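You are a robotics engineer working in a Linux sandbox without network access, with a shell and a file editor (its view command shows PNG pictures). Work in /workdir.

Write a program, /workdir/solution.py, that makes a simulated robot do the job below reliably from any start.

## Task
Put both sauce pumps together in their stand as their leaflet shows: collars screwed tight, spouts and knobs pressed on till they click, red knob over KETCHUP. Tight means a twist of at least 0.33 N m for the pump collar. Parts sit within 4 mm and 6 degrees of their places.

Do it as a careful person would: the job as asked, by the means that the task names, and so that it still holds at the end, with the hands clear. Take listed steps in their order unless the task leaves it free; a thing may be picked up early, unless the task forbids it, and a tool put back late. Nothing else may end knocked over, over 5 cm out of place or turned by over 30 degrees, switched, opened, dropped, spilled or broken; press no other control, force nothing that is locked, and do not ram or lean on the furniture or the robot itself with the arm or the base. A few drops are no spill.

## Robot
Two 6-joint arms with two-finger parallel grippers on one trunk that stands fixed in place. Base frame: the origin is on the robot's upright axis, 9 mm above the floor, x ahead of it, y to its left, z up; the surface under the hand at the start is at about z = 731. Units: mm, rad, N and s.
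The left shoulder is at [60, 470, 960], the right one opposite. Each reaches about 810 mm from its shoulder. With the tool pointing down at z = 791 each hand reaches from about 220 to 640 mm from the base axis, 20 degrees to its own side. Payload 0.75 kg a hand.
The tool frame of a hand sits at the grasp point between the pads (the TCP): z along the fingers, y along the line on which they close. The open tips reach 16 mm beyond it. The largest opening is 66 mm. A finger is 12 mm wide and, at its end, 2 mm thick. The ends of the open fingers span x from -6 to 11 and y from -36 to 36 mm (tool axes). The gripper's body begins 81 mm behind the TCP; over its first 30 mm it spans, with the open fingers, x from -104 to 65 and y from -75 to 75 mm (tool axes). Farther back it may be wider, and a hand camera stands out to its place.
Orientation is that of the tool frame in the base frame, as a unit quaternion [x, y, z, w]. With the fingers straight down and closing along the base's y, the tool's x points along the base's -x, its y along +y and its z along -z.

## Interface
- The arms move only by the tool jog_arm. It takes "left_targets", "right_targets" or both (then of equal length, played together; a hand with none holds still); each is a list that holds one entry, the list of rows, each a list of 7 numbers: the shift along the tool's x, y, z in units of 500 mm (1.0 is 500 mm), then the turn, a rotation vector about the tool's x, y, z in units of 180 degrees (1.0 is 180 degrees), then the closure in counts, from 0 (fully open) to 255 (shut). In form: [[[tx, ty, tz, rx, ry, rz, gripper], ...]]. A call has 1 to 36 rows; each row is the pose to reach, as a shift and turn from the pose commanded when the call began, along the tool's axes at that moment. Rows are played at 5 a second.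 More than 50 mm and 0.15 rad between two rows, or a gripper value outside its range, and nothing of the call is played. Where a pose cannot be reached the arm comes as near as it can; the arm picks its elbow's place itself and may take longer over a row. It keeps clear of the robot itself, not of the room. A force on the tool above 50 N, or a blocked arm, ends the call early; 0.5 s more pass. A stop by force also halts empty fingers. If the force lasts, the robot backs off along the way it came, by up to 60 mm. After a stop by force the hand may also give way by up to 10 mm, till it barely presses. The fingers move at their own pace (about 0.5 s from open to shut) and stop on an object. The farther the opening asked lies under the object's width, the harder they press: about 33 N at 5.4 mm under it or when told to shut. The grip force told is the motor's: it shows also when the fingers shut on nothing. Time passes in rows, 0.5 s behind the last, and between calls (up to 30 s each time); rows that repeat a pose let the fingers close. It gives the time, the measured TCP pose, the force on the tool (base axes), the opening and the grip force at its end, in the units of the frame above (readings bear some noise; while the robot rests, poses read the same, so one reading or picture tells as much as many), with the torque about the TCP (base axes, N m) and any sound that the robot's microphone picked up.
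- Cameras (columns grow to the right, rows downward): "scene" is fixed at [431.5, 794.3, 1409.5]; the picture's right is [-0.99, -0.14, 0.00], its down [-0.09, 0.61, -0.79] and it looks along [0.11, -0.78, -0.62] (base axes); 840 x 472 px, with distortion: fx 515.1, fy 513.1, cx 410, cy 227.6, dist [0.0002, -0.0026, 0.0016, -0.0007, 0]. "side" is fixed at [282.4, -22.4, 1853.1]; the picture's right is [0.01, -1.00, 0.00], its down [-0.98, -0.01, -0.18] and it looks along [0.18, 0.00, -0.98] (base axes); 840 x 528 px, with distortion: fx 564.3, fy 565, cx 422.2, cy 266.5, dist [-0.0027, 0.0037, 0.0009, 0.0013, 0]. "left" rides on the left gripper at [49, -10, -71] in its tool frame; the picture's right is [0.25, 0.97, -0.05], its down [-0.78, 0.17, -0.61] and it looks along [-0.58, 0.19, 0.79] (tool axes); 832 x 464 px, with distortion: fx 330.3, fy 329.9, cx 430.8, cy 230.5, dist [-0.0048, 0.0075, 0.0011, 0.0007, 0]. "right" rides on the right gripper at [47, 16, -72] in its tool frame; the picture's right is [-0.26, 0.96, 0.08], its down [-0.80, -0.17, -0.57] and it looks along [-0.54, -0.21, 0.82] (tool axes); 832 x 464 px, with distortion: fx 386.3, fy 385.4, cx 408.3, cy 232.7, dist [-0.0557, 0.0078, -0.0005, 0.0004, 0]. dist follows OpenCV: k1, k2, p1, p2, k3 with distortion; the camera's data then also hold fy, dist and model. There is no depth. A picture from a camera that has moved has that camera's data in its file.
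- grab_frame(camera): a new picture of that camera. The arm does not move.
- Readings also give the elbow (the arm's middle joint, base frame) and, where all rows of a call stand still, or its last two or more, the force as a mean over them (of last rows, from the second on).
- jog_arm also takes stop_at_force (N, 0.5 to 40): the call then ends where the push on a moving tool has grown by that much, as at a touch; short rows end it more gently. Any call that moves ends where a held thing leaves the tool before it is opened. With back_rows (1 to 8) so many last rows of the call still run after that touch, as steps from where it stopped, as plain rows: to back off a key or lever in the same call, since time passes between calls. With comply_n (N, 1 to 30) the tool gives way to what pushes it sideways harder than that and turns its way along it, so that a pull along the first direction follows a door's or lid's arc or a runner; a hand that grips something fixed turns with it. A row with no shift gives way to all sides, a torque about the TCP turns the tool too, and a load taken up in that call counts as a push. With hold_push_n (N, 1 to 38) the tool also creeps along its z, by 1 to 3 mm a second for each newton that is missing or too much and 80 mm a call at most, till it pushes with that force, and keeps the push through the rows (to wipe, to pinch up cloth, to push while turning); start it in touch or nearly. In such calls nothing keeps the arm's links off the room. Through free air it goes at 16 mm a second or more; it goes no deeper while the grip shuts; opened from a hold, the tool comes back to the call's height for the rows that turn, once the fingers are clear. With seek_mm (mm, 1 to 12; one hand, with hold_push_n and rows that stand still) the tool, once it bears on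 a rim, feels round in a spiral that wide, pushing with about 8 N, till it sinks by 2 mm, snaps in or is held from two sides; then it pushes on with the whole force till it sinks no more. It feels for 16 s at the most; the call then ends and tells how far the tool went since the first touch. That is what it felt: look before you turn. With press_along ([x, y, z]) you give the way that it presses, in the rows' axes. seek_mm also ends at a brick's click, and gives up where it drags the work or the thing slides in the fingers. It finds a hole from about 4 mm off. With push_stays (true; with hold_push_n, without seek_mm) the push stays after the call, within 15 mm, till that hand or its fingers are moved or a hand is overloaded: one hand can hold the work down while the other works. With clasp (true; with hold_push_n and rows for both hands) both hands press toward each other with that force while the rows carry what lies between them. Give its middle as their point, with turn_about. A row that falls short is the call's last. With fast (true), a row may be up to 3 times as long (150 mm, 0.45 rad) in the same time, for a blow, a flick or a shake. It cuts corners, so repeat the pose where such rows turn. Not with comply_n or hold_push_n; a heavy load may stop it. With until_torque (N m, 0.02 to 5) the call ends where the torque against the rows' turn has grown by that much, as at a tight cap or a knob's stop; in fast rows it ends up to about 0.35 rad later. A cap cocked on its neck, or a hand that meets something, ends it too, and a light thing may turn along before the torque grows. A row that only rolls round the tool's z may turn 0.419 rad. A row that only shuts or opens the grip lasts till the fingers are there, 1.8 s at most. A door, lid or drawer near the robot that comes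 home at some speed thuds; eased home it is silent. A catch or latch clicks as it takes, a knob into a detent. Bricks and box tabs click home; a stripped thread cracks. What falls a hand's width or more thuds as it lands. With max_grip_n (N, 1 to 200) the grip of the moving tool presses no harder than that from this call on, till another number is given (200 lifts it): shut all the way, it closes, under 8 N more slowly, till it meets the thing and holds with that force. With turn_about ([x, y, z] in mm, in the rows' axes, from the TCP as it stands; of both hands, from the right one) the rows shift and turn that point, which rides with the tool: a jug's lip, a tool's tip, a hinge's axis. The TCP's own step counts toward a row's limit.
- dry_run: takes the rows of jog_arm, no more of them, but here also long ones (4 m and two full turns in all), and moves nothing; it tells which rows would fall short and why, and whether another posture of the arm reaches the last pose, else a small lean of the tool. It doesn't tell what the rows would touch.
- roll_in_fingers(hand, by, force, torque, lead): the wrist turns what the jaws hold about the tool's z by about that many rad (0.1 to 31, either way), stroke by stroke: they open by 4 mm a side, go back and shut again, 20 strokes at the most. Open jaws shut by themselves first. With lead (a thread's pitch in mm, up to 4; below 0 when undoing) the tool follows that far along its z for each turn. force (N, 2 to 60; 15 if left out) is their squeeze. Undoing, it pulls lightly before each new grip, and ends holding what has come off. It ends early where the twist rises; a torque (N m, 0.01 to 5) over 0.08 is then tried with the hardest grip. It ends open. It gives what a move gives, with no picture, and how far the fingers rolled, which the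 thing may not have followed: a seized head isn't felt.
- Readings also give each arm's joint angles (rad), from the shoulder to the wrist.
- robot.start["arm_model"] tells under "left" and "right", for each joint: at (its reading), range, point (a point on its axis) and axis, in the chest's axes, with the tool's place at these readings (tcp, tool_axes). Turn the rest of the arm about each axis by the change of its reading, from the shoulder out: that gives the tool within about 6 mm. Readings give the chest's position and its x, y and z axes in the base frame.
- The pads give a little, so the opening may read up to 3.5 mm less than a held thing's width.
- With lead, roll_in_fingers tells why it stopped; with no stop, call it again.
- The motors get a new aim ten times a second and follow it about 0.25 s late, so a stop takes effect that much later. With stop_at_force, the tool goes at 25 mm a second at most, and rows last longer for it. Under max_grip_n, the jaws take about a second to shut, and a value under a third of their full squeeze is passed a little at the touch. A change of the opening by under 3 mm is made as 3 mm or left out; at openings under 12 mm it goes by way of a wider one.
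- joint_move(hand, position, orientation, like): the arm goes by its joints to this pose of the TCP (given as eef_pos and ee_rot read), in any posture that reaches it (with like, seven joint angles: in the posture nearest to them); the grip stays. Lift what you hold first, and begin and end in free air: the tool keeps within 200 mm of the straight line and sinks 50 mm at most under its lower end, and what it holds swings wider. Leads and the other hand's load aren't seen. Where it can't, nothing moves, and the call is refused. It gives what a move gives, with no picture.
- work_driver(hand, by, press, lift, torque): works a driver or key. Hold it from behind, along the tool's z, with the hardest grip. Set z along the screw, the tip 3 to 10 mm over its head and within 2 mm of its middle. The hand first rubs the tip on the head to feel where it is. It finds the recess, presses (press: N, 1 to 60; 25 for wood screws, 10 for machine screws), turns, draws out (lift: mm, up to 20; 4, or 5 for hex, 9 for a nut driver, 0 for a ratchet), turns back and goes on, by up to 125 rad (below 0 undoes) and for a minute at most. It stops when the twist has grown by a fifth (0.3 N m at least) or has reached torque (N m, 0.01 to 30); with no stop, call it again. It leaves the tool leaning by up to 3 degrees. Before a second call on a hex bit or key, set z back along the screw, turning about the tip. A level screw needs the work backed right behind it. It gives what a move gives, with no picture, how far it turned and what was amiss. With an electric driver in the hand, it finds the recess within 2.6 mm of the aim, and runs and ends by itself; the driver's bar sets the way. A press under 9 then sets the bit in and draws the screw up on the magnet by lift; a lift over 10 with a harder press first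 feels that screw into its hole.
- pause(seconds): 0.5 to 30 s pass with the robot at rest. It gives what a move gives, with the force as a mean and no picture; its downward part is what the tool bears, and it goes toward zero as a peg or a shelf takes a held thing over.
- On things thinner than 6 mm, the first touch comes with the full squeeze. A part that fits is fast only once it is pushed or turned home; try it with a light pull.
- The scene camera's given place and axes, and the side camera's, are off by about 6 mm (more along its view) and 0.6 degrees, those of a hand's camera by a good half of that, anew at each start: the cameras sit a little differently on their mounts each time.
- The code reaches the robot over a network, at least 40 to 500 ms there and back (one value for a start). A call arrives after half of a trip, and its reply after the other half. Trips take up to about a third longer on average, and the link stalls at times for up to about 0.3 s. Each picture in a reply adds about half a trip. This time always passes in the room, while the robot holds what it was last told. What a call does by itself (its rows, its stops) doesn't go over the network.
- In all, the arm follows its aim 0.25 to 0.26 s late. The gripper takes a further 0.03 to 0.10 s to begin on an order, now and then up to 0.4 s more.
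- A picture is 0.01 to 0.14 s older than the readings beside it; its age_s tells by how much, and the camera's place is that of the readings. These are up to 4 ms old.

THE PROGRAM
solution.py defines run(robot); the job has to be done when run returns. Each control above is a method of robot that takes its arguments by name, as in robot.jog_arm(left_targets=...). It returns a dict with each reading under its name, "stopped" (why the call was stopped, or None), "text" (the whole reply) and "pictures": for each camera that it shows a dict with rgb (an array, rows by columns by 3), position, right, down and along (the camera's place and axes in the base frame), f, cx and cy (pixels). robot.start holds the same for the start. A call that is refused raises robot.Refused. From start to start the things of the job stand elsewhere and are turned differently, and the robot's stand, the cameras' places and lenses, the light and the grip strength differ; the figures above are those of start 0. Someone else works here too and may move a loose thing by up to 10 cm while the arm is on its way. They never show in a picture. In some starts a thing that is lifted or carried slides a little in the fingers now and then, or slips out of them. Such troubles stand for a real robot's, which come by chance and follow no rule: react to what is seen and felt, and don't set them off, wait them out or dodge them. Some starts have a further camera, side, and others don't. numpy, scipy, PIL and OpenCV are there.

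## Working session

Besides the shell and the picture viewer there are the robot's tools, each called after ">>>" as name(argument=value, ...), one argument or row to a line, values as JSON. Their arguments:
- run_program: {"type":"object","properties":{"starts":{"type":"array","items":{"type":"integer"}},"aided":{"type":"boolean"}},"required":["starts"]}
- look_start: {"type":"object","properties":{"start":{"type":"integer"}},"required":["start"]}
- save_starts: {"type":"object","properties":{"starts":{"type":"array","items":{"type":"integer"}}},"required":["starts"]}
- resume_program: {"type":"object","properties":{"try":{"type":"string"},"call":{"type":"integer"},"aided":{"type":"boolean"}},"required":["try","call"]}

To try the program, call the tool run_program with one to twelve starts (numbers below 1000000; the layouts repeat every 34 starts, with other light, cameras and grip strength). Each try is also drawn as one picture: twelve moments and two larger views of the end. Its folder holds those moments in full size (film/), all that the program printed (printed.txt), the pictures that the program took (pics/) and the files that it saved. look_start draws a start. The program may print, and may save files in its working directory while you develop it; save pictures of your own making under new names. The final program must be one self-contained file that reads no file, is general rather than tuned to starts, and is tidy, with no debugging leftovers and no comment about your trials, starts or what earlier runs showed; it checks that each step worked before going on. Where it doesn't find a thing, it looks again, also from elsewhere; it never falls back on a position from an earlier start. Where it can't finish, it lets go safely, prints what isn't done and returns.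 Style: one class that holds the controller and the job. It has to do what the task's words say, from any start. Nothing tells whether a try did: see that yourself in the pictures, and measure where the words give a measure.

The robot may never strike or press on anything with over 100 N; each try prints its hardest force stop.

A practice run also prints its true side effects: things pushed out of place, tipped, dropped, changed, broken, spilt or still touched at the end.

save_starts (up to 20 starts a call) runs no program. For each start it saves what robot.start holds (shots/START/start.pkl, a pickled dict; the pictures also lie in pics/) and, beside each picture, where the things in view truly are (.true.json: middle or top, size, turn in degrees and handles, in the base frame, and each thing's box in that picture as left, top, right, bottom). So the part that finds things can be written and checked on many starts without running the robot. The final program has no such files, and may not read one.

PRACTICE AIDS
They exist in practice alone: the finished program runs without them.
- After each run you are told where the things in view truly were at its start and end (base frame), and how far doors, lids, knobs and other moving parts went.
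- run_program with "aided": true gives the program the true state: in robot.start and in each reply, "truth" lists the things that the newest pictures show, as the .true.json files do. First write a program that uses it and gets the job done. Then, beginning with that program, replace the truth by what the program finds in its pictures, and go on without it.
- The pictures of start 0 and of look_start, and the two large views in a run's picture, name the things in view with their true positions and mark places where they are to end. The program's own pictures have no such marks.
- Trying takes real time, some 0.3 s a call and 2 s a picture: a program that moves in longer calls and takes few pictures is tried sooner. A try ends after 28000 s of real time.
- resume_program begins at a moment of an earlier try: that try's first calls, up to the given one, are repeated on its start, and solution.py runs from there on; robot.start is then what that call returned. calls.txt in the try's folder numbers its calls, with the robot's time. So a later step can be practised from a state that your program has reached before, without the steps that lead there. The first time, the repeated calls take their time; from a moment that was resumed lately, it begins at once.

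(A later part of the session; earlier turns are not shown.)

```bash
cd /workdir && sed -n 361,712p code/h_job.py; cat code/z_end.py
```

```text
                      and norm((self.pose_of(part) - self.over(berth, kind.mouth))[:3, 3]) < 150)
            T = self.pose_in(berth, part) if astray else berth.T
        else:
            T = self.pose_in(berth, part) if shows or self.find(part, self.views[-len(cameras):]) else None
        if T is None:
            self.hang(part, self.mat, (2, 2, 2, 1, 1, 1))
            self.seated.pop((kind.name, part.bay)).bay = None
            raise RuntimeError(f"the {kind.name} is not in its place")
        part.T, part.parent, part.known = T, berth.host, True
        part.home = {"plunger": T[2, 3] - kind.seat[2] < 2, "collar": False}.get(kind.name, not kind.pushes or self.clicks > part.clicks)

    def press(self, arm, home, most):
        """Pushes the tool down to a pose, harder whenever it is held up, until a click is heard or the push is at its most."""
        def height():
            return (self.pose_of(arm.tool) - home)[2, 3]

        clicks, force = self.clicks, 3
        while self.clicks == clicks and height() > 0 and force <= most:
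            was = height()
            self.glide(arm, shifted(home, (was - 3) * Z), 3, -force * Z)
            force += 4 * (was - height() < 2)
        easing = np.outer(np.r_[force - 8:0:-5, 0, 0], -Z)
        self.drive(arm, self.trace(arm, [shifted(home, height() * Z)] * len(easing)), easing)

    def push_home(self, part):
        """Presses a push fit that has been put in: a plunger down on its spring, the others until they click."""
        kind, pushes = part.kind, part.kind.pushes
        places = np.array([self.pose_of(part), self.over(self.berth(kind, part.bay), -5)])
        costs = [self.holds(arm, part, places, self.grips_of(pushes), pushes.jaws, 35)[0] for arm in self.arms]
        costs = [(now + then.clip(None, 30)) / 2 + pushes.costs for now, then in costs]
        if not np.isfinite(np.min(costs)):
            raise RuntimeError(f"the {kind.name} cannot be reached")
        hand, number = np.unravel_index(np.argmin(costs), np.shape(costs))
        arm = self.arms[hand]
        tool, cameras = self.surround(arm, part, pushes, number), [arm.hand]
        if kind.name == "spout":
            cameras = self.onlookers(arm, self.pose_of(part)[:3, 3] + 30 * Z, self.reach(arm, np.array([tool, backed(tool, 42)]))[0])
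        self.open_to(arm, 0)
        if arm.grasp and not self.grips_well(arm):
            raise RuntimeError(f"the {kind.name} is not in the grip")
        tool = self.point_ahead(arm, part, cameras)
        self.press(arm, shifted(tool, (kind.seat[2] - part.T[2, 3] - 8) * Z), 43)
        self.set_upright(arm, part, cameras)
        self.withdraw(arm)
        self.loosen(part, (2, 2, 2, .7, .7, 3))
        self.check_seat(part, *cameras)

    def widest_swing(self, collar):
        """The arm, the grip and the first and last azimuth of the widest swing round a collar's axis."""
        axis, found = pose(at=self.over(self.berth(collar.kind, collar.bay), 4)[:3, 3]), []
        for arm, (tips, *_) in itertools.product(self.arms, grips((0, 0, 15), 0, tilts=range(20, 91, 5), beyond=10, play=0)):
            grip = stretched(tips, self.scale) @ pose(at=-TIPS)
            azimuths = np.arctan2(*(axis[:3, 3] - arm.shoulder)[1::-1]) + np.arange(70, -71, -4) * DEG
            tools = axis @ pose(about(Z, azimuths)) @ grip
            q, margin = self.reach(arm, tools, BENT)
            room = self.room(shifted(tools, -4 * Z), hand_balls(58 * self.scale), self.obstacles(collar), 9).min(0)
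            ends = np.flatnonzero(np.diff(np.r_[False, (margin > .02) & (q[:, 4] > .27) & (room > 2), False]))
            found += [(b - a + q[a:b, 4].min(), Record(arm=arm, grip=grip, first=azimuths[a], last=azimuths[b - 1]))
                      for a, b in ends.reshape(-1, 2) if b - a > 4]
        if not found:
            raise RuntimeError("the collar cannot be reached")
        return max(found, key=lambda swing: swing[0])[1]

    def screw(self, collar):
        """Turns a collar down, stroke by stroke, until it is tight.

        It is run down with so light a grip that the fingers slide at the thread's end, before the stand would turn along.
        When it resists or sinks no more, the full grip turns it by small steps and the twist is read after each.
        """
        swing, pivot = self.widest_swing(collar), self.pose_of(collar)[:3, 3]
        arm, first, last = swing.arm, swing.first, swing.last

        def tool_at(azimuth):
            return pose(about(Z, azimuth), pivot) @ swing.grip

        def height():
            return collar.T[2, 3] - collar.kind.seat[2]

        def sweep(start, end, squeeze=0):
            arm.opening, arm.squeeze = 0 if squeeze else 58 * self.scale, squeeze or FULL_SQUEEZE
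            self.drive(arm, self.trace(arm, tool_at(start + (end - start) * eased(abs(end - start) / .115))),
                       -2 * Z if squeeze else None)
            self.robot.say("sweep", round((end - start) / DEG), squeeze, arm.moment[2], arm.force, arm.width, gap(tool_at(end), self.pose_of(arm.tool))[2:] / ([DEG] + [1] * 3))
            return arm.moment[2]

        def wrench(start):
            twists = []
            while len(twists) < (8 if max(twists, default=0) > .22 else 3) and max(twists, default=0) < VERY_TIGHT:
                twists.append(sweep(start, start - 2.5 * DEG, FULL_SQUEEZE))
                start -= 2.5 * DEG
            return start, max(twists) > TIGHT

        arm.opening, arm.jaws = 58 * self.scale, np.array([[58, 48.6]])
        middle = np.clip(np.arctan2(*(pivot - arm.shoulder)[1::-1]), last + 15 * DEG, first - 10 * DEG)
        self.make_room(arm, self.reach(arm, tool_at(np.linspace(first, last, 5)), BENT)[0])
        self.travel(arm, self.reach(arm, backed(tool_at(middle), 30), BENT)[0])
        self.look(arm.hand)
        pivot, azimuth, turned, heights, stalled, tight = self.pose_of(collar)[:3, 3], middle, 0, {}, False, False
        self.close_in(arm, tool_at(middle), 1.3)
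        while turned < 10 * np.pi and not tight:
            heights[turned] = height()
            if height() < 2.2:
                first, last = min(first, middle + 36 * DEG), max(last, middle - 30 * DEG)
            sweep(azimuth, first)
            twist, azimuth, turned = sweep(first, last, 24 if stalled else 12), last, turned + first - last
            strain = twist + norm(gap(tool_at(last), self.pose_of(arm.tool))[3:5]) / 30
            self.stir(collar.parent)
            self.loosen(collar, (1, 1, 0, .5, .5, 1.2))
            self.look(arm.hand)
            pivot[2] = self.pose_of(collar)[2, 3]
            stalled = any(turned - then > 2.5 and was - height() < .45 for then, was in heights.items())
            self.robot.say("collar", round(turned / 2 / np.pi, 2), collar.T[:3, 3] - collar.kind.seat, self.pose_of(collar)[:3, 3] - pivot, collar.fit, "stand", self.stand.T[:2, 3], round(heading(self.stand.T) / DEG, 1))
            if height() < 3 and (stalled or strain > .17 + .06 * height()):
                sweep(last, middle + 10 * DEG)
                azimuth, tight = wrench(middle + 10 * DEG)
        self.withdraw(arm)
        self.loosen(self.stand, (0, 0, 2, 3, 3, 0), .5)
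        self.loosen(collar, (1.5, 1.5, 0, .7, .7, 2))
        self.check_seat(collar, arm.hand)
        collar.home = tight and height() < 3

    def choose(self, berth):
        """The loose part for a berth: one that already lies on it, else the one on its side, or the knob in its colour.

        A ball or spring that was lost right over the barrel and shows nowhere has fallen in.
        """
        def distance(part):
            return norm((self.pose_of(part) - self.over(berth))[:2, 3])

        def merit(part):
            if berth.kind.name == "knob":
                return (part.red if part.known else .3) * berth.bay * self.ketchup
            return part.known, distance(part) < 50, part.T[1, 3] * berth.bay

        parts = self.loose(berth.kind.name)
        for part in parts:
            if not part.known:
                may_be_in = berth.kind.name in HIDDEN and distance(part) < 12
                if not self.seek(part) and may_be_in:
                    part.T, part.known = self.in_frame(self.mat, self.over(berth)), True
        part = max(parts, key=merit)
        if not part.known or any(other.picks and not other.known for other in parts):
            raise RuntimeError(f"the {berth.kind.name} is not to be seen")
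        return part

    def neighbour(self, part, poses, within):
        """The other loose part that comes nearest to a part at some poses, if within so many mm."""
        others = [other for other in self.parts[1:] if other.parent is self.mat and other.known and other is not part
                  and other.misses < 2 and other.picks < 5]
        gaps = [self.clearance(part, poses, [(other.shape, self.pose_of(other), self.scale)], within) for other in others]
        return others[np.argmin(gaps)] if min(gaps, default=within) < within else None

    def in_the_way(self, part, berth):
        return self.neighbour(part, np.array([self.over(berth, height) for height in (0, berth.kind.mouth)]), 8)

    def hindrance(self, part, goals, cost):
        """A loose part, if any, without which it costs far less to take a part to one of some poses."""
        other = self.neighbour(part, np.r_[self.pose_of(part)[None], goals[:1]], 70)
        if not other:
            return None
        other.known = False
        found = other if self.plan(part, goals, 6).cost < min(cost - 15, 60) else self.hindrance(part, goals, cost)
        other.known = True
        return found

    def nudge(self, part, points, ways):
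        """Pushes a part with the shut fingers by the first of some ways, each through a point, that a hand can go."""
        azimuth, tilt, roll, rise = np.mgrid[-120:121:20, 10:51:8, -90:91:20, 0:4:3.5].reshape(4, -1)
        leans = pose(tool_axes(azimuth * DEG, tilt * DEG) @ about(Z, roll * DEG), np.outer(rise, Z)) @ pose(at=-TIPS)
        shut = np.zeros((len(leans), 2))
        for point, way in zip(points, ways * [1, 1, 0]):
            short = np.full(len(leans), 150.)
            for _ in range(15):
                tools = shifted(leans, point - np.outer(short, unit(way)))
                room = self.room(tools, hand_balls(0), [(part.shape, self.pose_of(part), self.scale)], 30).min(0)
                short -= room - 2
            way = way + 2 * unit(way)
            costs = ([self.strain(arm, tools, 35) for arm in self.arms] + np.where(short > 0, short / 2 + rise, np.inf)
                     + self.crowding(tools, shut, self.obstacles(), lenient=True)
                     + self.crowding(shifted(tools, way), shut, self.obstacles(part)))
            if np.isfinite(costs.min()):
                hand, number = np.unravel_index(costs.argmin(), costs.shape)
                self.push_along(self.arms[hand], self.approach(self.arms[hand], part, tools[number], shut[:1]), way)
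                part.known = False
                return True
        return False

    def push_along(self, arm, tool, way):
        """Moves the tool on against a light load, but not against a jam, and then draws it back."""
        lag = np.zeros(3)
        for share in np.linspace(0, 1, int(norm(way) / 15) + 2)[1:].repeat(2):
            if norm(lag) < 10:
                lag = self.glide(arm, shifted(tool, share * way + lag), 3)[3:]
        self.glide(arm, backed(shifted(self.pose_of(arm.tool), -3 * unit(way)), 42))

    def edge_in(self, part, berth):
        """Nudges a grate that lies on the rim of its pan toward its place, first by its sides and then by its ends."""
        home = self.in_world(berth.host, berth.T)
        W = nearest_like(part.kind, self.pose_of(part), home)
        faces, aside = np.array([X, X, -X, -X, Y, -Y]), np.outer([45, -45, 45, -45, 0, 0], Y)
        points, outward = (faces * (21.5, 94.5, 0) + aside + 11 * Z) * self.scale, faces @ W[:3, :3].T
        out = (apply(W - home, (points + aside) * [1, 1, 0]) * outward * [1, 1, 0]).sum(1)
        urge = np.r_[out[:4] + 99 * (out[:4] > 2.5), out[4:] * (out[:4].max() < 6)]
        worst = [k for k in np.argsort(-urge) if urge[k] > 1.5]
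        return self.nudge(part, apply(W, points[worst]), -outward[worst] * out[worst, None])

    def shove(self, part):
        """Nudges a part that no grip can take toward more room, and rather toward the robot and away from the stand."""
        W, length = self.pose_of(part), 20 + part.kind.shape.radius / 3
        ways = about(Z, np.arange(12) * 30 * DEG) @ self.mat.T[:3, 0]
        things = [thing for thing in self.obstacles(part) if thing[0] != "ground"]
        room = [sum(self.clearance(part, shifted(W, share * length * way + 4 * Z)[None], things, 40)
                    for share in (.3, .6, 1, 2)) for way in ways]
        wish = 10 * (unit((W - self.mat.T)[:3, 3]) - X)
        best = np.argsort(self.random.normal(0, 2, len(ways)) - ways @ wish - room)[:7]
        return self.nudge(part, [apply(W, part.kind.shape.middle)] * len(best), ways[best] * length)

    def take(self, part, goals):
        """Picks a part up with the grip that suits its way to one of some poses, or else what hinders that."""
        part.picks, part.misses = part.picks + 1, part.misses + 1
        plan, tipped = self.plan(part, goals, 2 + 2 * part.picks), None
        other = plan.cost > 30 and self.hindrance(part, goals, plan.cost)
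        if other:
            return self.take(other, self.spots(other))
        if not np.isfinite(plan.cost) and part.T[2, 2] < .6:
            tipped = self.spots(part, tipped=True)
            plan = self.plan(part, tipped, 99)
        if not np.isfinite(plan.cost):
            if part.misses > 1 and self.shove(part):
                return None
            part.known = False
            raise RuntimeError(f"the {part.kind.name} cannot be reached")
        plan.arm.spots = tipped if plan.spot is None else plan.spot[None]
        widths = part.kind.holds.jaws[:, 1]
        part.shunned += (part.misses > 1) * 3 * ((widths == widths[plan.grip]) + self.random.random(len(widths)))
        self.pick(plan.arm, part, plan.grip)
        part.misses, part.missed, part.shunned = 0, [], 0

    def fetch(self, berth):
        """Picks up the part for a berth, unless it turns out to lie there; first, what lies in the way."""
        part, kind = self.choose(berth), berth.kind
        T, part.clicks, self.wanted = self.pose_in(berth, part), self.clicks, part
        if T is not None:
            part.home = kind.proud < 3
            return self.seat(part, berth, T)
        for other in self.parts[1:]:
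            if self.troubled and other.doubted and other.bay is None and other is not part:
                self.seek(other)
        self.troubled = False
        if kind.name == "grate" and part.T[2, 2] > .9 and (np.abs(part.T[:2, 3] - TRAY_X * X[:2]) < (18, 60)).all():
            if self.edge_in(part, berth):
                return None
        other = self.in_the_way(part, berth) or part.misses > 2 and self.neighbour(part, self.pose_of(part)[None], 35)
        return self.take(other, self.spots(other)) if other else self.take(part, self.over(berth, kind.drop)[None])

    def loose(self, name):
        return [part for part in self.parts if part.shape == name and part.bay is None]

    def free_ball(self):
        """One step toward getting a ball out from behind the stand, where no hand reaches; tells whether none is there.

        It is nudged along with the foot of a barrel, which can be done only until the lids are on.
        """
        arm = max(self.arms, key=lambda arm: bool(arm.held))
        for part in self.loose("ball") + self.loose("barrel"):
            if not part.known:
                self.persist(3, self.seek, part)
        ball = next((ball for ball in self.loose("ball") if ball.known and ball.T[0, 3] > 55 and abs(ball.T[1, 3]) < 128), None)
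        if arm.held and (not ball or arm.held.shape != "barrel" or arm.spots is not None or arm.tries > 2):
            arm.tries += 1
            return self.set_down(arm, self.spots(arm.held) if arm.spots is None or arm.tries > 2 else arm.spots)
        if not ball:
            return True
        way = unit((np.array([85, np.copysign(170, ball.T[1, 3]), 0]) - ball.T[:3, 3]) * [1, 1, 0])
        start, end = (self.in_world(self.mat, pose(at=np.maximum(ball.T[:3, 3] + by * way, (78, -999, 5.5)))) for by in (-32, 5))
        if not arm.held:
            return self.take(min(self.loose("barrel"), key=lambda part: (part.misses, norm(part.T[:3, 3] - ball.T[:3, 3]))), start[None])
        arm.tries += 1
        place, postures = self.carry(arm, start[None], 45)
        cameras = self.onlookers(arm, self.pose_of(ball)[:3, 3] + 8 * Z, postures, 40)
        self.check_held(arm, *cameras)
        tool = nearest_like(arm.held.kind, place, self.pose_of(arm.held)) @ inverse(arm.held.T)
        self.close_in(arm, tool, 1.5, 7)
        self.glide(arm, shifted(tool, (end - start)[:3, 3]), 2.5)
        self.glide(arm, shifted(tool, 45 * Z))
        arm.tries = 0
        self.look(*self.cameras)
        self.find(ball, self.views[-len(self.cameras):])
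        return False

    def advance(self, berth):
        """One step toward having a part home in a berth, from the state that things are in; tells whether it is home."""
        kind, key = berth.kind, (berth.kind.name, berth.bay)
        part, place = self.seated.get(key), self.over(berth, kind.mouth)[:3, 3]
        arm = min(self.arms, key=lambda arm: (not arm.held, norm(place - arm.shoulder)))
        if arm.held:
            arm.tries += 1
            if arm.tries > 2 or arm.held is not self.wanted or self.in_the_way(arm.held, berth):
                self.set_down(arm, self.spots(arm.held))
            elif arm.spots is None:
                self.insert(arm, berth)
            else:
                self.set_down(arm, arm.spots)
        elif not part:
            self.fetch(berth)
        elif kind.name == "collar":
            self.screw(part)
        elif kind.pushes and self.clicks == part.clicks:
            self.push_home(part)
        elif self.watch(arm, place, rise=50):
            self.check_seat(part, arm.hand)
        return key in self.seated and self.seated[key].home

    def leave(self):
        """Lays down what the hands still hold and takes them clear."""
        for arm in self.arms:
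            if arm.held:
                self.set_down(arm, self.spots(arm.held))
            self.park(arm)
        return True

    def persist(self, times, step, *arguments):
        """Repeats a step until it tells that it is done, clearing up after each trouble, unless the same one keeps coming."""
        troubles, met = (RuntimeError, ValueError, self.robot.Refused), []
        for _ in range(times):
            try:
                if step(*arguments):
                    return True
            except troubles as trouble:
                print("Trouble:", str(trouble)[:80])
                with contextlib.suppress(*troubles):
                    self.recover()
                met.append(str(trouble))
                if met.count(met[-1]) > 9:
                    break
        return False

    def steps(self):
        """The kinds of part and their bays, in the leaflet's order."""
        return [(kind, bay) for kind in KINDS.values() for bay in sorted(kind.bays, key=lambda bay: bay * self.mat.T[1, 3])]

    def put_in(self, kind, bay):
        if kind.name == "lid" and len(self.loose("lid")) == 2:
            self.persist(24, self.free_ball)
        return self.persist(30, self.advance, self.berth(kind, bay))

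    def run(self):
        ready = self.persist(4, self.survey)
        left = list(itertools.dropwhile(lambda step: ready and self.put_in(*step), self.steps()))
        if ready and not self.persist(4, self.leave):
            print("The hands could not be taken clear.")
        print("Not done: " + ", ".join(kind.name for kind, _ in left) if left else "Both pumps are put together.")

def run(robot):
    PumpAssembly(robot).run()
```

```bash
cd /workdir && cat code/d_parts.py | cut -c1-220; cat tools/env.sh; cat tools/tfail.py
```

```text
# ------------------------------------------------------------------------------------------------ the parts

TABLE_Z, ROUND = -10, 24
COMPASS = about(Z, 2.4 * np.arange(96)) @ about(Y, np.arccos(np.linspace(-.99, .99, 96))) @ Z


def solid(z0, z1, outer=0, inner=-9999, at=(0, 0), half=(0, 0)):
    """What lies between two heights and between two distances from a rectangle."""
    return Record(at=np.array([*at, (z0 + z1) / 2], "f"), half=np.array([*half, (z1 - z0) / 2], "f"),
                  inner=inner, outer=outer)


def distance_to(body, points):
    def corner(a, b):
        return np.hypot(np.maximum(a, 0), np.maximum(b, 0)) + np.minimum(np.maximum(a, b), 0)

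    x, y, z = (np.abs(points[..., k] - body.at[k]) - body.half[k] for k in range(3))
    radius = corner(x, y)
    return corner(np.maximum(radius - body.outer, body.inner - radius), z)


SOLIDS = {
    "stand": [solid(0, 84.2, half=(59.4, 111.8)), solid(0, 11.5, 0, -2.9, (TRAY_X, 0), (31.6, 107)),
              solid(0, 8.1, at=(-32.6, 0), half=(92, 111.8))],
    "mat": [solid(0, height, outer, at=(x, y)) for x, y, outer, _, height in HOLDERS],
    "ground": [solid(-99, -1.5, at=(-19.9, 0), half=(159.9, 410.2)), solid(-999, TABLE_Z - 1.5, half=(999, 999))],
    "leaflets": [solid(0, 315, at=(95, 0), half=(105, 480))],
    "platform": [solid(0, 838, half=(205, 720))],
    "pan": [solid(0, 14, 5, 2.1, half=(21.5, 95)), solid(0, 3, 4, half=(21.5, 95))],
    "grate": [solid(0, 16, 0, -2.5, half=(21.5, 94.5)), solid(8, 16, half=(21.5, 94.5))],
    "jar": [solid(0, 92, 7, 4.4, half=(43, 38)), solid(0, 3, 6, half=(43, 38))],
    "lid": [solid(6, 8.1, half=(52, 47)), solid(0, 6, 0, -2, half=(45.5, 40.5)),
            solid(8, 24.6, 18.9, at=(NECK_X, 0)), solid(8, 22.5, 10.4, at=(SOCKET_X, 0))],
    "barrel": [solid(0, 85, 13.7), solid(85, 95, 17.5, 12)],
    "ball": [solid(0, 16, 7.5)],
    "spring": [solid(0, 50, 10)],
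    "plunger": [solid(0, 13, 10.3), solid(13, 73, 5.9)],
    "collar": [solid(0, 26.5, 24.4)],
    "knob": [solid(0, 15, 13.9), solid(15, 30, 21)],
    "spout": [solid(14.3, 33, 8.5), solid(0, 52, 4.65), solid(47.6, 57, 4.65, at=(-30, 0), half=(26, 0)),
              solid(33.7, 50, 4.65, at=(-62, 0))],
}


def grips(point, width, azimuths=(0,), tilts=range(-170, 181, 10), banks=(0,), beyond=8, lowest=-99, cost=0, play=9):
    """Grips that pinch a part at a point, with the tips so far beyond it but not under a lowest height.

    Each is (pose of the tips in the part, the jaws' gap on the way there and when shut, cost); the angles are in degrees.
    """
    found = []
    for azimuth, tilt, bank in itertools.product(azimuths, tilts, banks):
        T = pose(tool_axes(azimuth * DEG, tilt * DEG, bank * DEG), point) @ pose(at=beyond * Z)
        rise = max(lowest - T[2, 3] + 5 * abs(T[2, 0]), 0)
        for extra, more in ((play, 0), (.6 * play, .8))[:1 + (play > 6)]:
            found.append((shifted(T, rise * Z), (min(width + 2 * extra, WIDE_OPEN), width), cost + more))
    return found


def edge_grips(x, y, thickness):
    """Grips on both faces of a flat part at a point of its edge."""
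    found = grips((np.hypot(x, y), 0, thickness / 2), thickness, (90,), range(-60, 61, 15), (90,), beyond=3, cost=4, play=6)
    return [(pose(about(Z, np.arctan2(y, x))) @ tips, *rest) for tips, *rest in found]


def resting(shape, ups):
    """Poses in which a mesh touches the ground over the origin, each with one of some directions pointing up."""
    return np.array([pose(R, -(R @ shape.middle) * [1, 1, 0] - (shape.V @ R[2]).min() * Z)
                     for R in (aligning(np.array(up, float), Z) for up in ups)])


def visibility(shape, dots):
    """For each direction of the compass, which of some dots on a mesh can be seen from there."""
    found = []
    for way in COMPASS:
        M = pose(aligning(way, -Z), 250 * Z) @ pose(at=-shape.middle)
        points = apply(M, dots)
        found.append(cast([(shape, M)], points / points[:, 2:])[0] > points[:, 2] - .5)
    return np.array(found)


def part_kind(name, host, seat, mouth, drop, turns, ups, holds, pushes=()):
    """What is known of a kind of part.

    It belongs at a seat in its host. On the way down it first meets the assembly at the height of its mouth
    above that seat, and it is let go at the height of its drop. It looks the same so many times in a turn about
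    z, and it can rest with any of the ups pointing up. It is carried with one of the holds and put in with up to its
    force, after which it may stand proud by some mm; a push fit is then pressed home with one of the pushes.
    """
    shape, random = MESHES[name], np.random.default_rng(0)
    likes = pose(about(Z, np.arange(turns) * 2 * np.pi / turns))
    flips = {"ball": np.arange(0, 71, 10), "spring": np.array([0, 180])}.get(name, np.zeros(1))
    likes = (likes[:, None] @ swung(np.eye(4), about(Y, -flips * DEG), shape.middle)).reshape(-1, 4, 4)
    corners = shape.V[shape.F]
    area = norm(np.cross(corners[:, 1] - corners[:, 0], corners[:, 2] - corners[:, 0]))
    share = area / np.bincount(shape.labels, area)[shape.labels] ** .7
    face = np.searchsorted(np.cumsum(share), (np.arange(96) + .5) / 96 * share.sum())
    dots = (corners[face] * random.dirichlet([1, 1, 1], 96)[..., None]).sum(1)
    cloud = (corners[:, None] * random.dirichlet([.4] * 3, (len(corners), 24))[..., None]).sum(2).reshape(-1, 3)
    cloud = cloud[np.unique((cloud / (3 + shape.radius / 6)).round(), True, axis=0)[1]]
    pieces = np.unique(ALIKE[shape.labels])
    extremes = [V[(V @ COMPASS[::3].T).argmax(0)] for V in (corners[ALIKE[shape.labels] == piece].reshape(-1, 3) for piece in pieces)]
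    worth = np.full(256, .3 if name == "stand" else -.15)
    worth[[L.room, L.mat]], worth[[L.robot, BEYOND]], worth[np.isin(ALIKE, ALIKE[shape.labels])] = -1, 0, .6
    holds, pushes = (Record(**dict(zip(("tips", "jaws", "costs"), map(np.array, zip(*rows))))) if rows else None
                     for rows in (holds, pushes))
    return Record(name=name, host=host, seat=np.array(seat, float), mouth=mouth, drop=drop, turns=turns, likes=likes,
                  proud={"plunger": 36, "collar": 15, "knob": 9, "spout": 10}.get(name, 2.6),
                  force={"plunger": 35, "knob": 7, "spout": 7}.get(name, 0),
                  bays=(0,) if name in ("pan", "grate") else (1, -1), rests=resting(shape, ups), shape=shape,
                  worth=worth, pieces=pieces, corners=np.array(extremes), dots=dots, names=shape.labels[face], visible=visibility(shape, dots), cloud=cloud, holds=holds, pushes=pushes)


LEANS, BELOW, AROUND = range(-70, 71, 5), range(115, 246, 5), range(0, 360, 15)
TIPPED = [(*side, rise) for side in ((1, 0), (-1, 0), (0, 1), (0, -1)) for rise in (.85, .5)]
KINDS = {kind.name: kind for kind in (
    part_kind("pan", "stand", (TRAY_X, 0, 8.2), 3.3, 0, 2, [Z, -Z, X],
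              sum((grips((-25.1, y, 10), 2.8, (90, 270), LEANS, lowest=5.5, cost=abs(y) / 15, play=5)
                   for y in (-40, -20, 0, 20, 40)), grips((0, 98.6, 10), 2.8, (0, 180), LEANS, lowest=5.5, cost=6, play=5))
              + sum((grips((0, y, 6), 53, (90, 270), beyond=3, cost=3, play=6) for y in (-30, 0, 30)), [])
              + edge_grips(21, 0, 14)),
    part_kind("grate", "pan", (0, 0, 3.3), 10.7, 5, 2, [Z, -Z, X],
              sum((grips((0, y, 13), 43, (90, 270), LEANS, lowest=8, cost=abs(y) / 10, play=5)
                   + grips((0, y, 6), 43, (90, 270), BELOW, beyond=4, play=5) for y in (-40, -20, 0, 20, 40)), [])
              + grips((20.2, 0, 2), 2.5, (90, 270), BELOW, beyond=2, cost=4, play=5)
              + edge_grips(18, 0, 16)),
    part_kind("jar", "stand", (0, BAY_Y, 8.2), 76, 0, 2, [Z, X, Y],
              grips((48.8, 0, 87), 2.4, (90, 270), LEANS, lowest=80.5, play=6)
              + grips((0, 43.8, 87), 2.4, (0, 180), LEANS, lowest=80.5, play=6)),
    part_kind("lid", "jar", (0, 0, 86.3), 6, 0, 1, [Z],
              grips((NECK_X, 0, 19), 37.4, AROUND, range(-40, 61, 10), beyond=7, lowest=10.5)
              + sum((grips((x, y, -1.3), 2, (0, 180), BELOW, beyond=3, play=6) for x in (-20, 0, 20) for y in (39.5, -39.5)), [])
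              + edge_grips(0, 39, 8) + edge_grips(0, -39, 8) + edge_grips(45, 0, 8) + edge_grips(-46, 0, 8)),
    part_kind("barrel", "lid", (NECK_X, 0, -60.4), 85, 7, ROUND, [Z, (1, 0, .046), -Z],
              grips((0, 0, 90), 35, beyond=9, lowest=81) + grips((0, 0, 90), 35, beyond=2, cost=4)),
    part_kind("ball", "barrel", (0, 0, 6.7), 91, 91, ROUND, [Z],
              grips((0, 0, 8), 16, tilts=(0,), beyond=5.5) + grips((0, 0, 8), 16, tilts=(0,), beyond=2.5, cost=4, play=4)),
    part_kind("spring", "barrel", (0, 0, 8.3), 86.7, 60, ROUND, [Z, X],
              grips((0, 0, 41), 20, beyond=7.5) + grips((0, 0, 41), 20, beyond=2.5, cost=4, play=4)),
    part_kind("plunger", "barrel", (0, 0, 58.4), 36.6, 0, ROUND, [Z, (1, 0, -.075)],
              grips((0, 0, 58), 11.8, beyond=9) + grips((0, 0, 50), 11.8, beyond=5.5, cost=1)
              + grips((0, 0, 7), 20.6, beyond=2.5, cost=4, play=4),
              grips((0, 0, 63), 11.8, beyond=9)),
    part_kind("collar", "lid", (NECK_X, 0, 12.3), 59, 8, ROUND, [Z, X, -Z],
              grips((0, 0, 15), 48.6, beyond=8)),
    part_kind("knob", "plunger", (0, 0, 60), 13, 2, ROUND, [Z, X, -Z, (.9, 0, .43)],
              grips((0, 0, 21), 42, beyond=8),
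              grips((3, 0, 0), 0, tilts=range(10, 61, 10), beyond=0, lowest=31, play=0)),
    part_kind("spout", "lid", (SOCKET_X, 0, 8.2), 14.3, 2, 1, [(.08, 1, -.035), (.08, -1, -.035), Z],
              sum((grips((x, 0, 52.3), 9.3, banks=(90, -90), beyond=3.8, cost=5, play=7) for x in (-20, -40)),
                  grips((0, 0, 26), 17, AROUND, range(-90, 91, 10), beyond=6.5)),
              sum((grips((6.5, 0, 0), 9.3, (azimuth,), (tilt,), beyond=0, lowest=34.5, cost=abs(azimuth) / 3 + 70 / tilt, play=6)
                   for azimuth in range(-20, 21, 5) for tilt in range(20, 81, 10)), [])),
)}
LONG, HIDDEN = ("pan", "grate"), ("ball", "spring")
STAND = part_kind("stand", "mat", (0, 0, 0), 0, 0, 1, [Z], ())


def nearest_like(kind, W, like, scale=1):
    """Of the poses in which a part looks as at W, the one that is turned most like another."""
    if kind.name == "ball":
        return shifted(like, apply(W - like, kind.shape.middle * scale))
    poses = W @ stretched(kind.likes, scale)
    W = poses[(poses[:, :3, :3] * like[:3, :3]).sum((1, 2)).argmax()]
    return W @ pose(about(Z, heading(inverse(W) @ like))) if kind.turns == ROUND else W


def turned_round(kind, rests):
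    """Some poses of a part, each turned about z by steps until it looks the same again."""
    return np.array([pose(about(Z, azimuth * DEG)) @ rest for rest in rests
                     for azimuth in range(0, 360 // kind.turns if abs(rest[2, 2]) > .99 else 360, 30)])


def distinct(kind, poses, apart, most):
    """The first few of some poses of a part that differ by more than an angle, or by a like shift."""
    found, middle, ball = [], pose(at=kind.dots.mean(0)), kind.name == "ball"
    while len(poses) and len(found) < most:
        found.append(poses[0])
        twins = poses[0] @ kind.likes[:1 if ball else None] @ middle
        turned = np.einsum("aij,bij->ab", poses[:, :3, :3], twins[:, :3, :3]).max(1) < 1 + 2 * np.cos(apart)
        poses = poses[turned & (not ball) | (norm((poses @ middle - twins[0])[:, :3, 3]) > 30 * apart)]
    return np.array(found)


def likeness(kind, poses, views):
    """How well the labels in some views agree with a part at each of some poses in the mat's frame."""
    total = 0
    for view in views:
        M = inverse(view.camera.T) @ poses
        points = apply(M, kind.dots)
        rows, columns = pixels_at(view, flattened(points))
        found, clear = view.labels[rows, columns], points[..., 2] < view.depth[rows, columns] + 4
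        front = clear & kind.visible[((inverse(M)[..., :3, 3] - kind.shape.middle) @ COMPASS.T).argmax(-1)]
        total = (total + (kind.worth[found] * clear).sum(-1) / (clear.sum(-1) + 2)
                 + .6 * (front & (found == kind.names)).sum(-1) / (front.sum(-1) + 1))
    return total


def coverage(kind, poses, views):
    """How well a part at each of some poses covers the hints in some views: pixels on the borders of its labels."""
    total, ways = 0, about(Z, np.arange(12) * np.pi / 6)[:, :2, 0].T.astype("f")
    for view in views:
        points = apply(inverse(view.camera.T) @ poses[:, None], kind.corners).astype("f")
        nearest = points[..., 2].min(2)[:, view.pieces]
        outside = (view.hints @ ways - (flattened(points) @ ways).max(2)[:, view.pieces]).max(2) * nearest
        shows = (nearest > 15) & (nearest < view.depth[pixels_at(view, view.hints)] + 4)
        total = total + (shows / (1 + outside.clip(0) / (1 + kind.shape.radius / 25))).sum(1) / 40
    return total


def backed(T, by):
    """A tool pose drawn back, half along the fingers and half along z, but not along the line on which they close."""
    up = Z - T[..., :3, 1] * T[..., 2, 1:2]
    return shifted(T, unit(up * np.sign(.3 - T[..., 2, 2:3]) - T[..., :3, 2]) * by)


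. /workdir/tools/glenv.sh
export LP_NUM_THREADS=0 OPENBLAS_NUM_THREADS=1 MALLOC_MMAP_THRESHOLD_=1000000000 MALLOC_TRIM_THRESHOLD_=1000000000
bgrun(){ python -c "import subprocess,sys;subprocess.Popen(sys.argv[2:],stdout=open(sys.argv[1],'w'),stderr=subprocess.STDOUT,stdin=subprocess.DEVNULL,start_new_session=True,preexec_fn=lambda:__import__('os').nice(15))" "$@"; }
waittrain(){ for i in $(seq 1 114); do pgrep -f "python3.13 tools/train.py" >/dev/null || break; sleep 5; done; }
train2(){ rm -f /dev/shm/n*.bin; bgrun /tmp/train11.log python tools/train.py "$@"; sleep 3; bgrun /tmp/train12.log python tools/train.py "$@"; }
export PYTHONPATH=$PYTHONPATH:/workdir/tools:/workdir/build
tr_(){ awk -v a=$2 -v b=$3 '$1>=a && $1<=b' $(python -c "import view;print(view.folder('$1'))")/trace.txt | grep -v " trace \|  -> (\[" | sed -E 's/ +/ /g;s/\[ /[/g;s/^ ?([0-9]+) [0-9.]+/\1/;s/ \([0-9.]+s\)//;s/ left / L /;s/ right / R /' | cut -c1-${4:-150}; }
ts_(){ tr_ $1 $2 $3 200 | grep -v "^[0-9]* travel\|^[0-9]* watch\|^[0-9]* find .* 0.00 \|^[0-9]* approach \| withdraw \|^[0-9]* -> \|^[0-9]* carry\|^[0-9]* choose" | awk '/glide/{sub(/\] \[[^]]*\] F/,"] F");sub(/Mz [^ ]* /,"")} {print}' | cut -c1-${4:-130}; }
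mock_(){ for n in "$@"; do echo "$n: $(python tools/mock.py $n 2>&1 | uniq -c | tr -s ' ' | sed 's/^ 1 //;s/Both pumps.*/OK/' | tr '\n' ' ' | cut -c1-260)"; done; }
"""python tools/tfail.py N:kind:bay .. : why a plan fails; picture v/a.png"""
import tdry,tplan,sys,json,view
from dev import *
from sheet import sheet
ims=[];lab=[]
for a in sys.argv[1:]:
    n,name,bay=a.split(':');bay=int(bay);c=tdry.scene(n)
    for kind,b in c.steps():
        ps=[p for p in c.parts if p.kind is kind and p.bay is None];part=max(ps,key=lambda p:p.T[1,3]*b)
        if (kind.name,b)==(name,bay):break
        be=c.berth(kind,b);c.seat(part,be,be.T)
    g,o=c.grips_of(kind.holds),kind.holds.jaws;own=kind.holds.costs+c.crowding(g,o,[(kind.name,np.eye(4),c.scale)])/2
    W=c.pose_of(part);goal=c.over(c.berth(kind,bay),kind.drop);s=''
    for arm in c.arms:
        for P,lift in((W,35),(goal,kind.mouth-kind.drop+14)):
            co,T=c.holds(arm,part,P[None],g,o,lift);co=co[0]+own;i=co.argmin();s+=f' | {co[i]:.1f} n{np.isfinite(co).sum()} '+(tplan.desc(T[0,i]) if np.isfinite(co[i]) else '')
    print(a,W[:3,3],'up',part.T[2,:3].round(2).tolist(),'low',round(apply(part.T,kind.shape.V)[:,2].min(),1),s)
    K=[k for k in view.items_of(f'boot/shots_{n}/looks.pkl')]
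    for k in [k for k in K if k['name'] in('side','scene')][-2:]:
        ims.append(view.draw(view.undist(cv2.imread(f'shots/{n}/pics/000_{k["name"]}.png'),k['pic']),k,'o',','.join(map(str,apply(W,kind.shape.middle))),110,300));lab.append(a)
sheet(ims,'v/a.png',min(len(ims),6),1,labels=lab)
```

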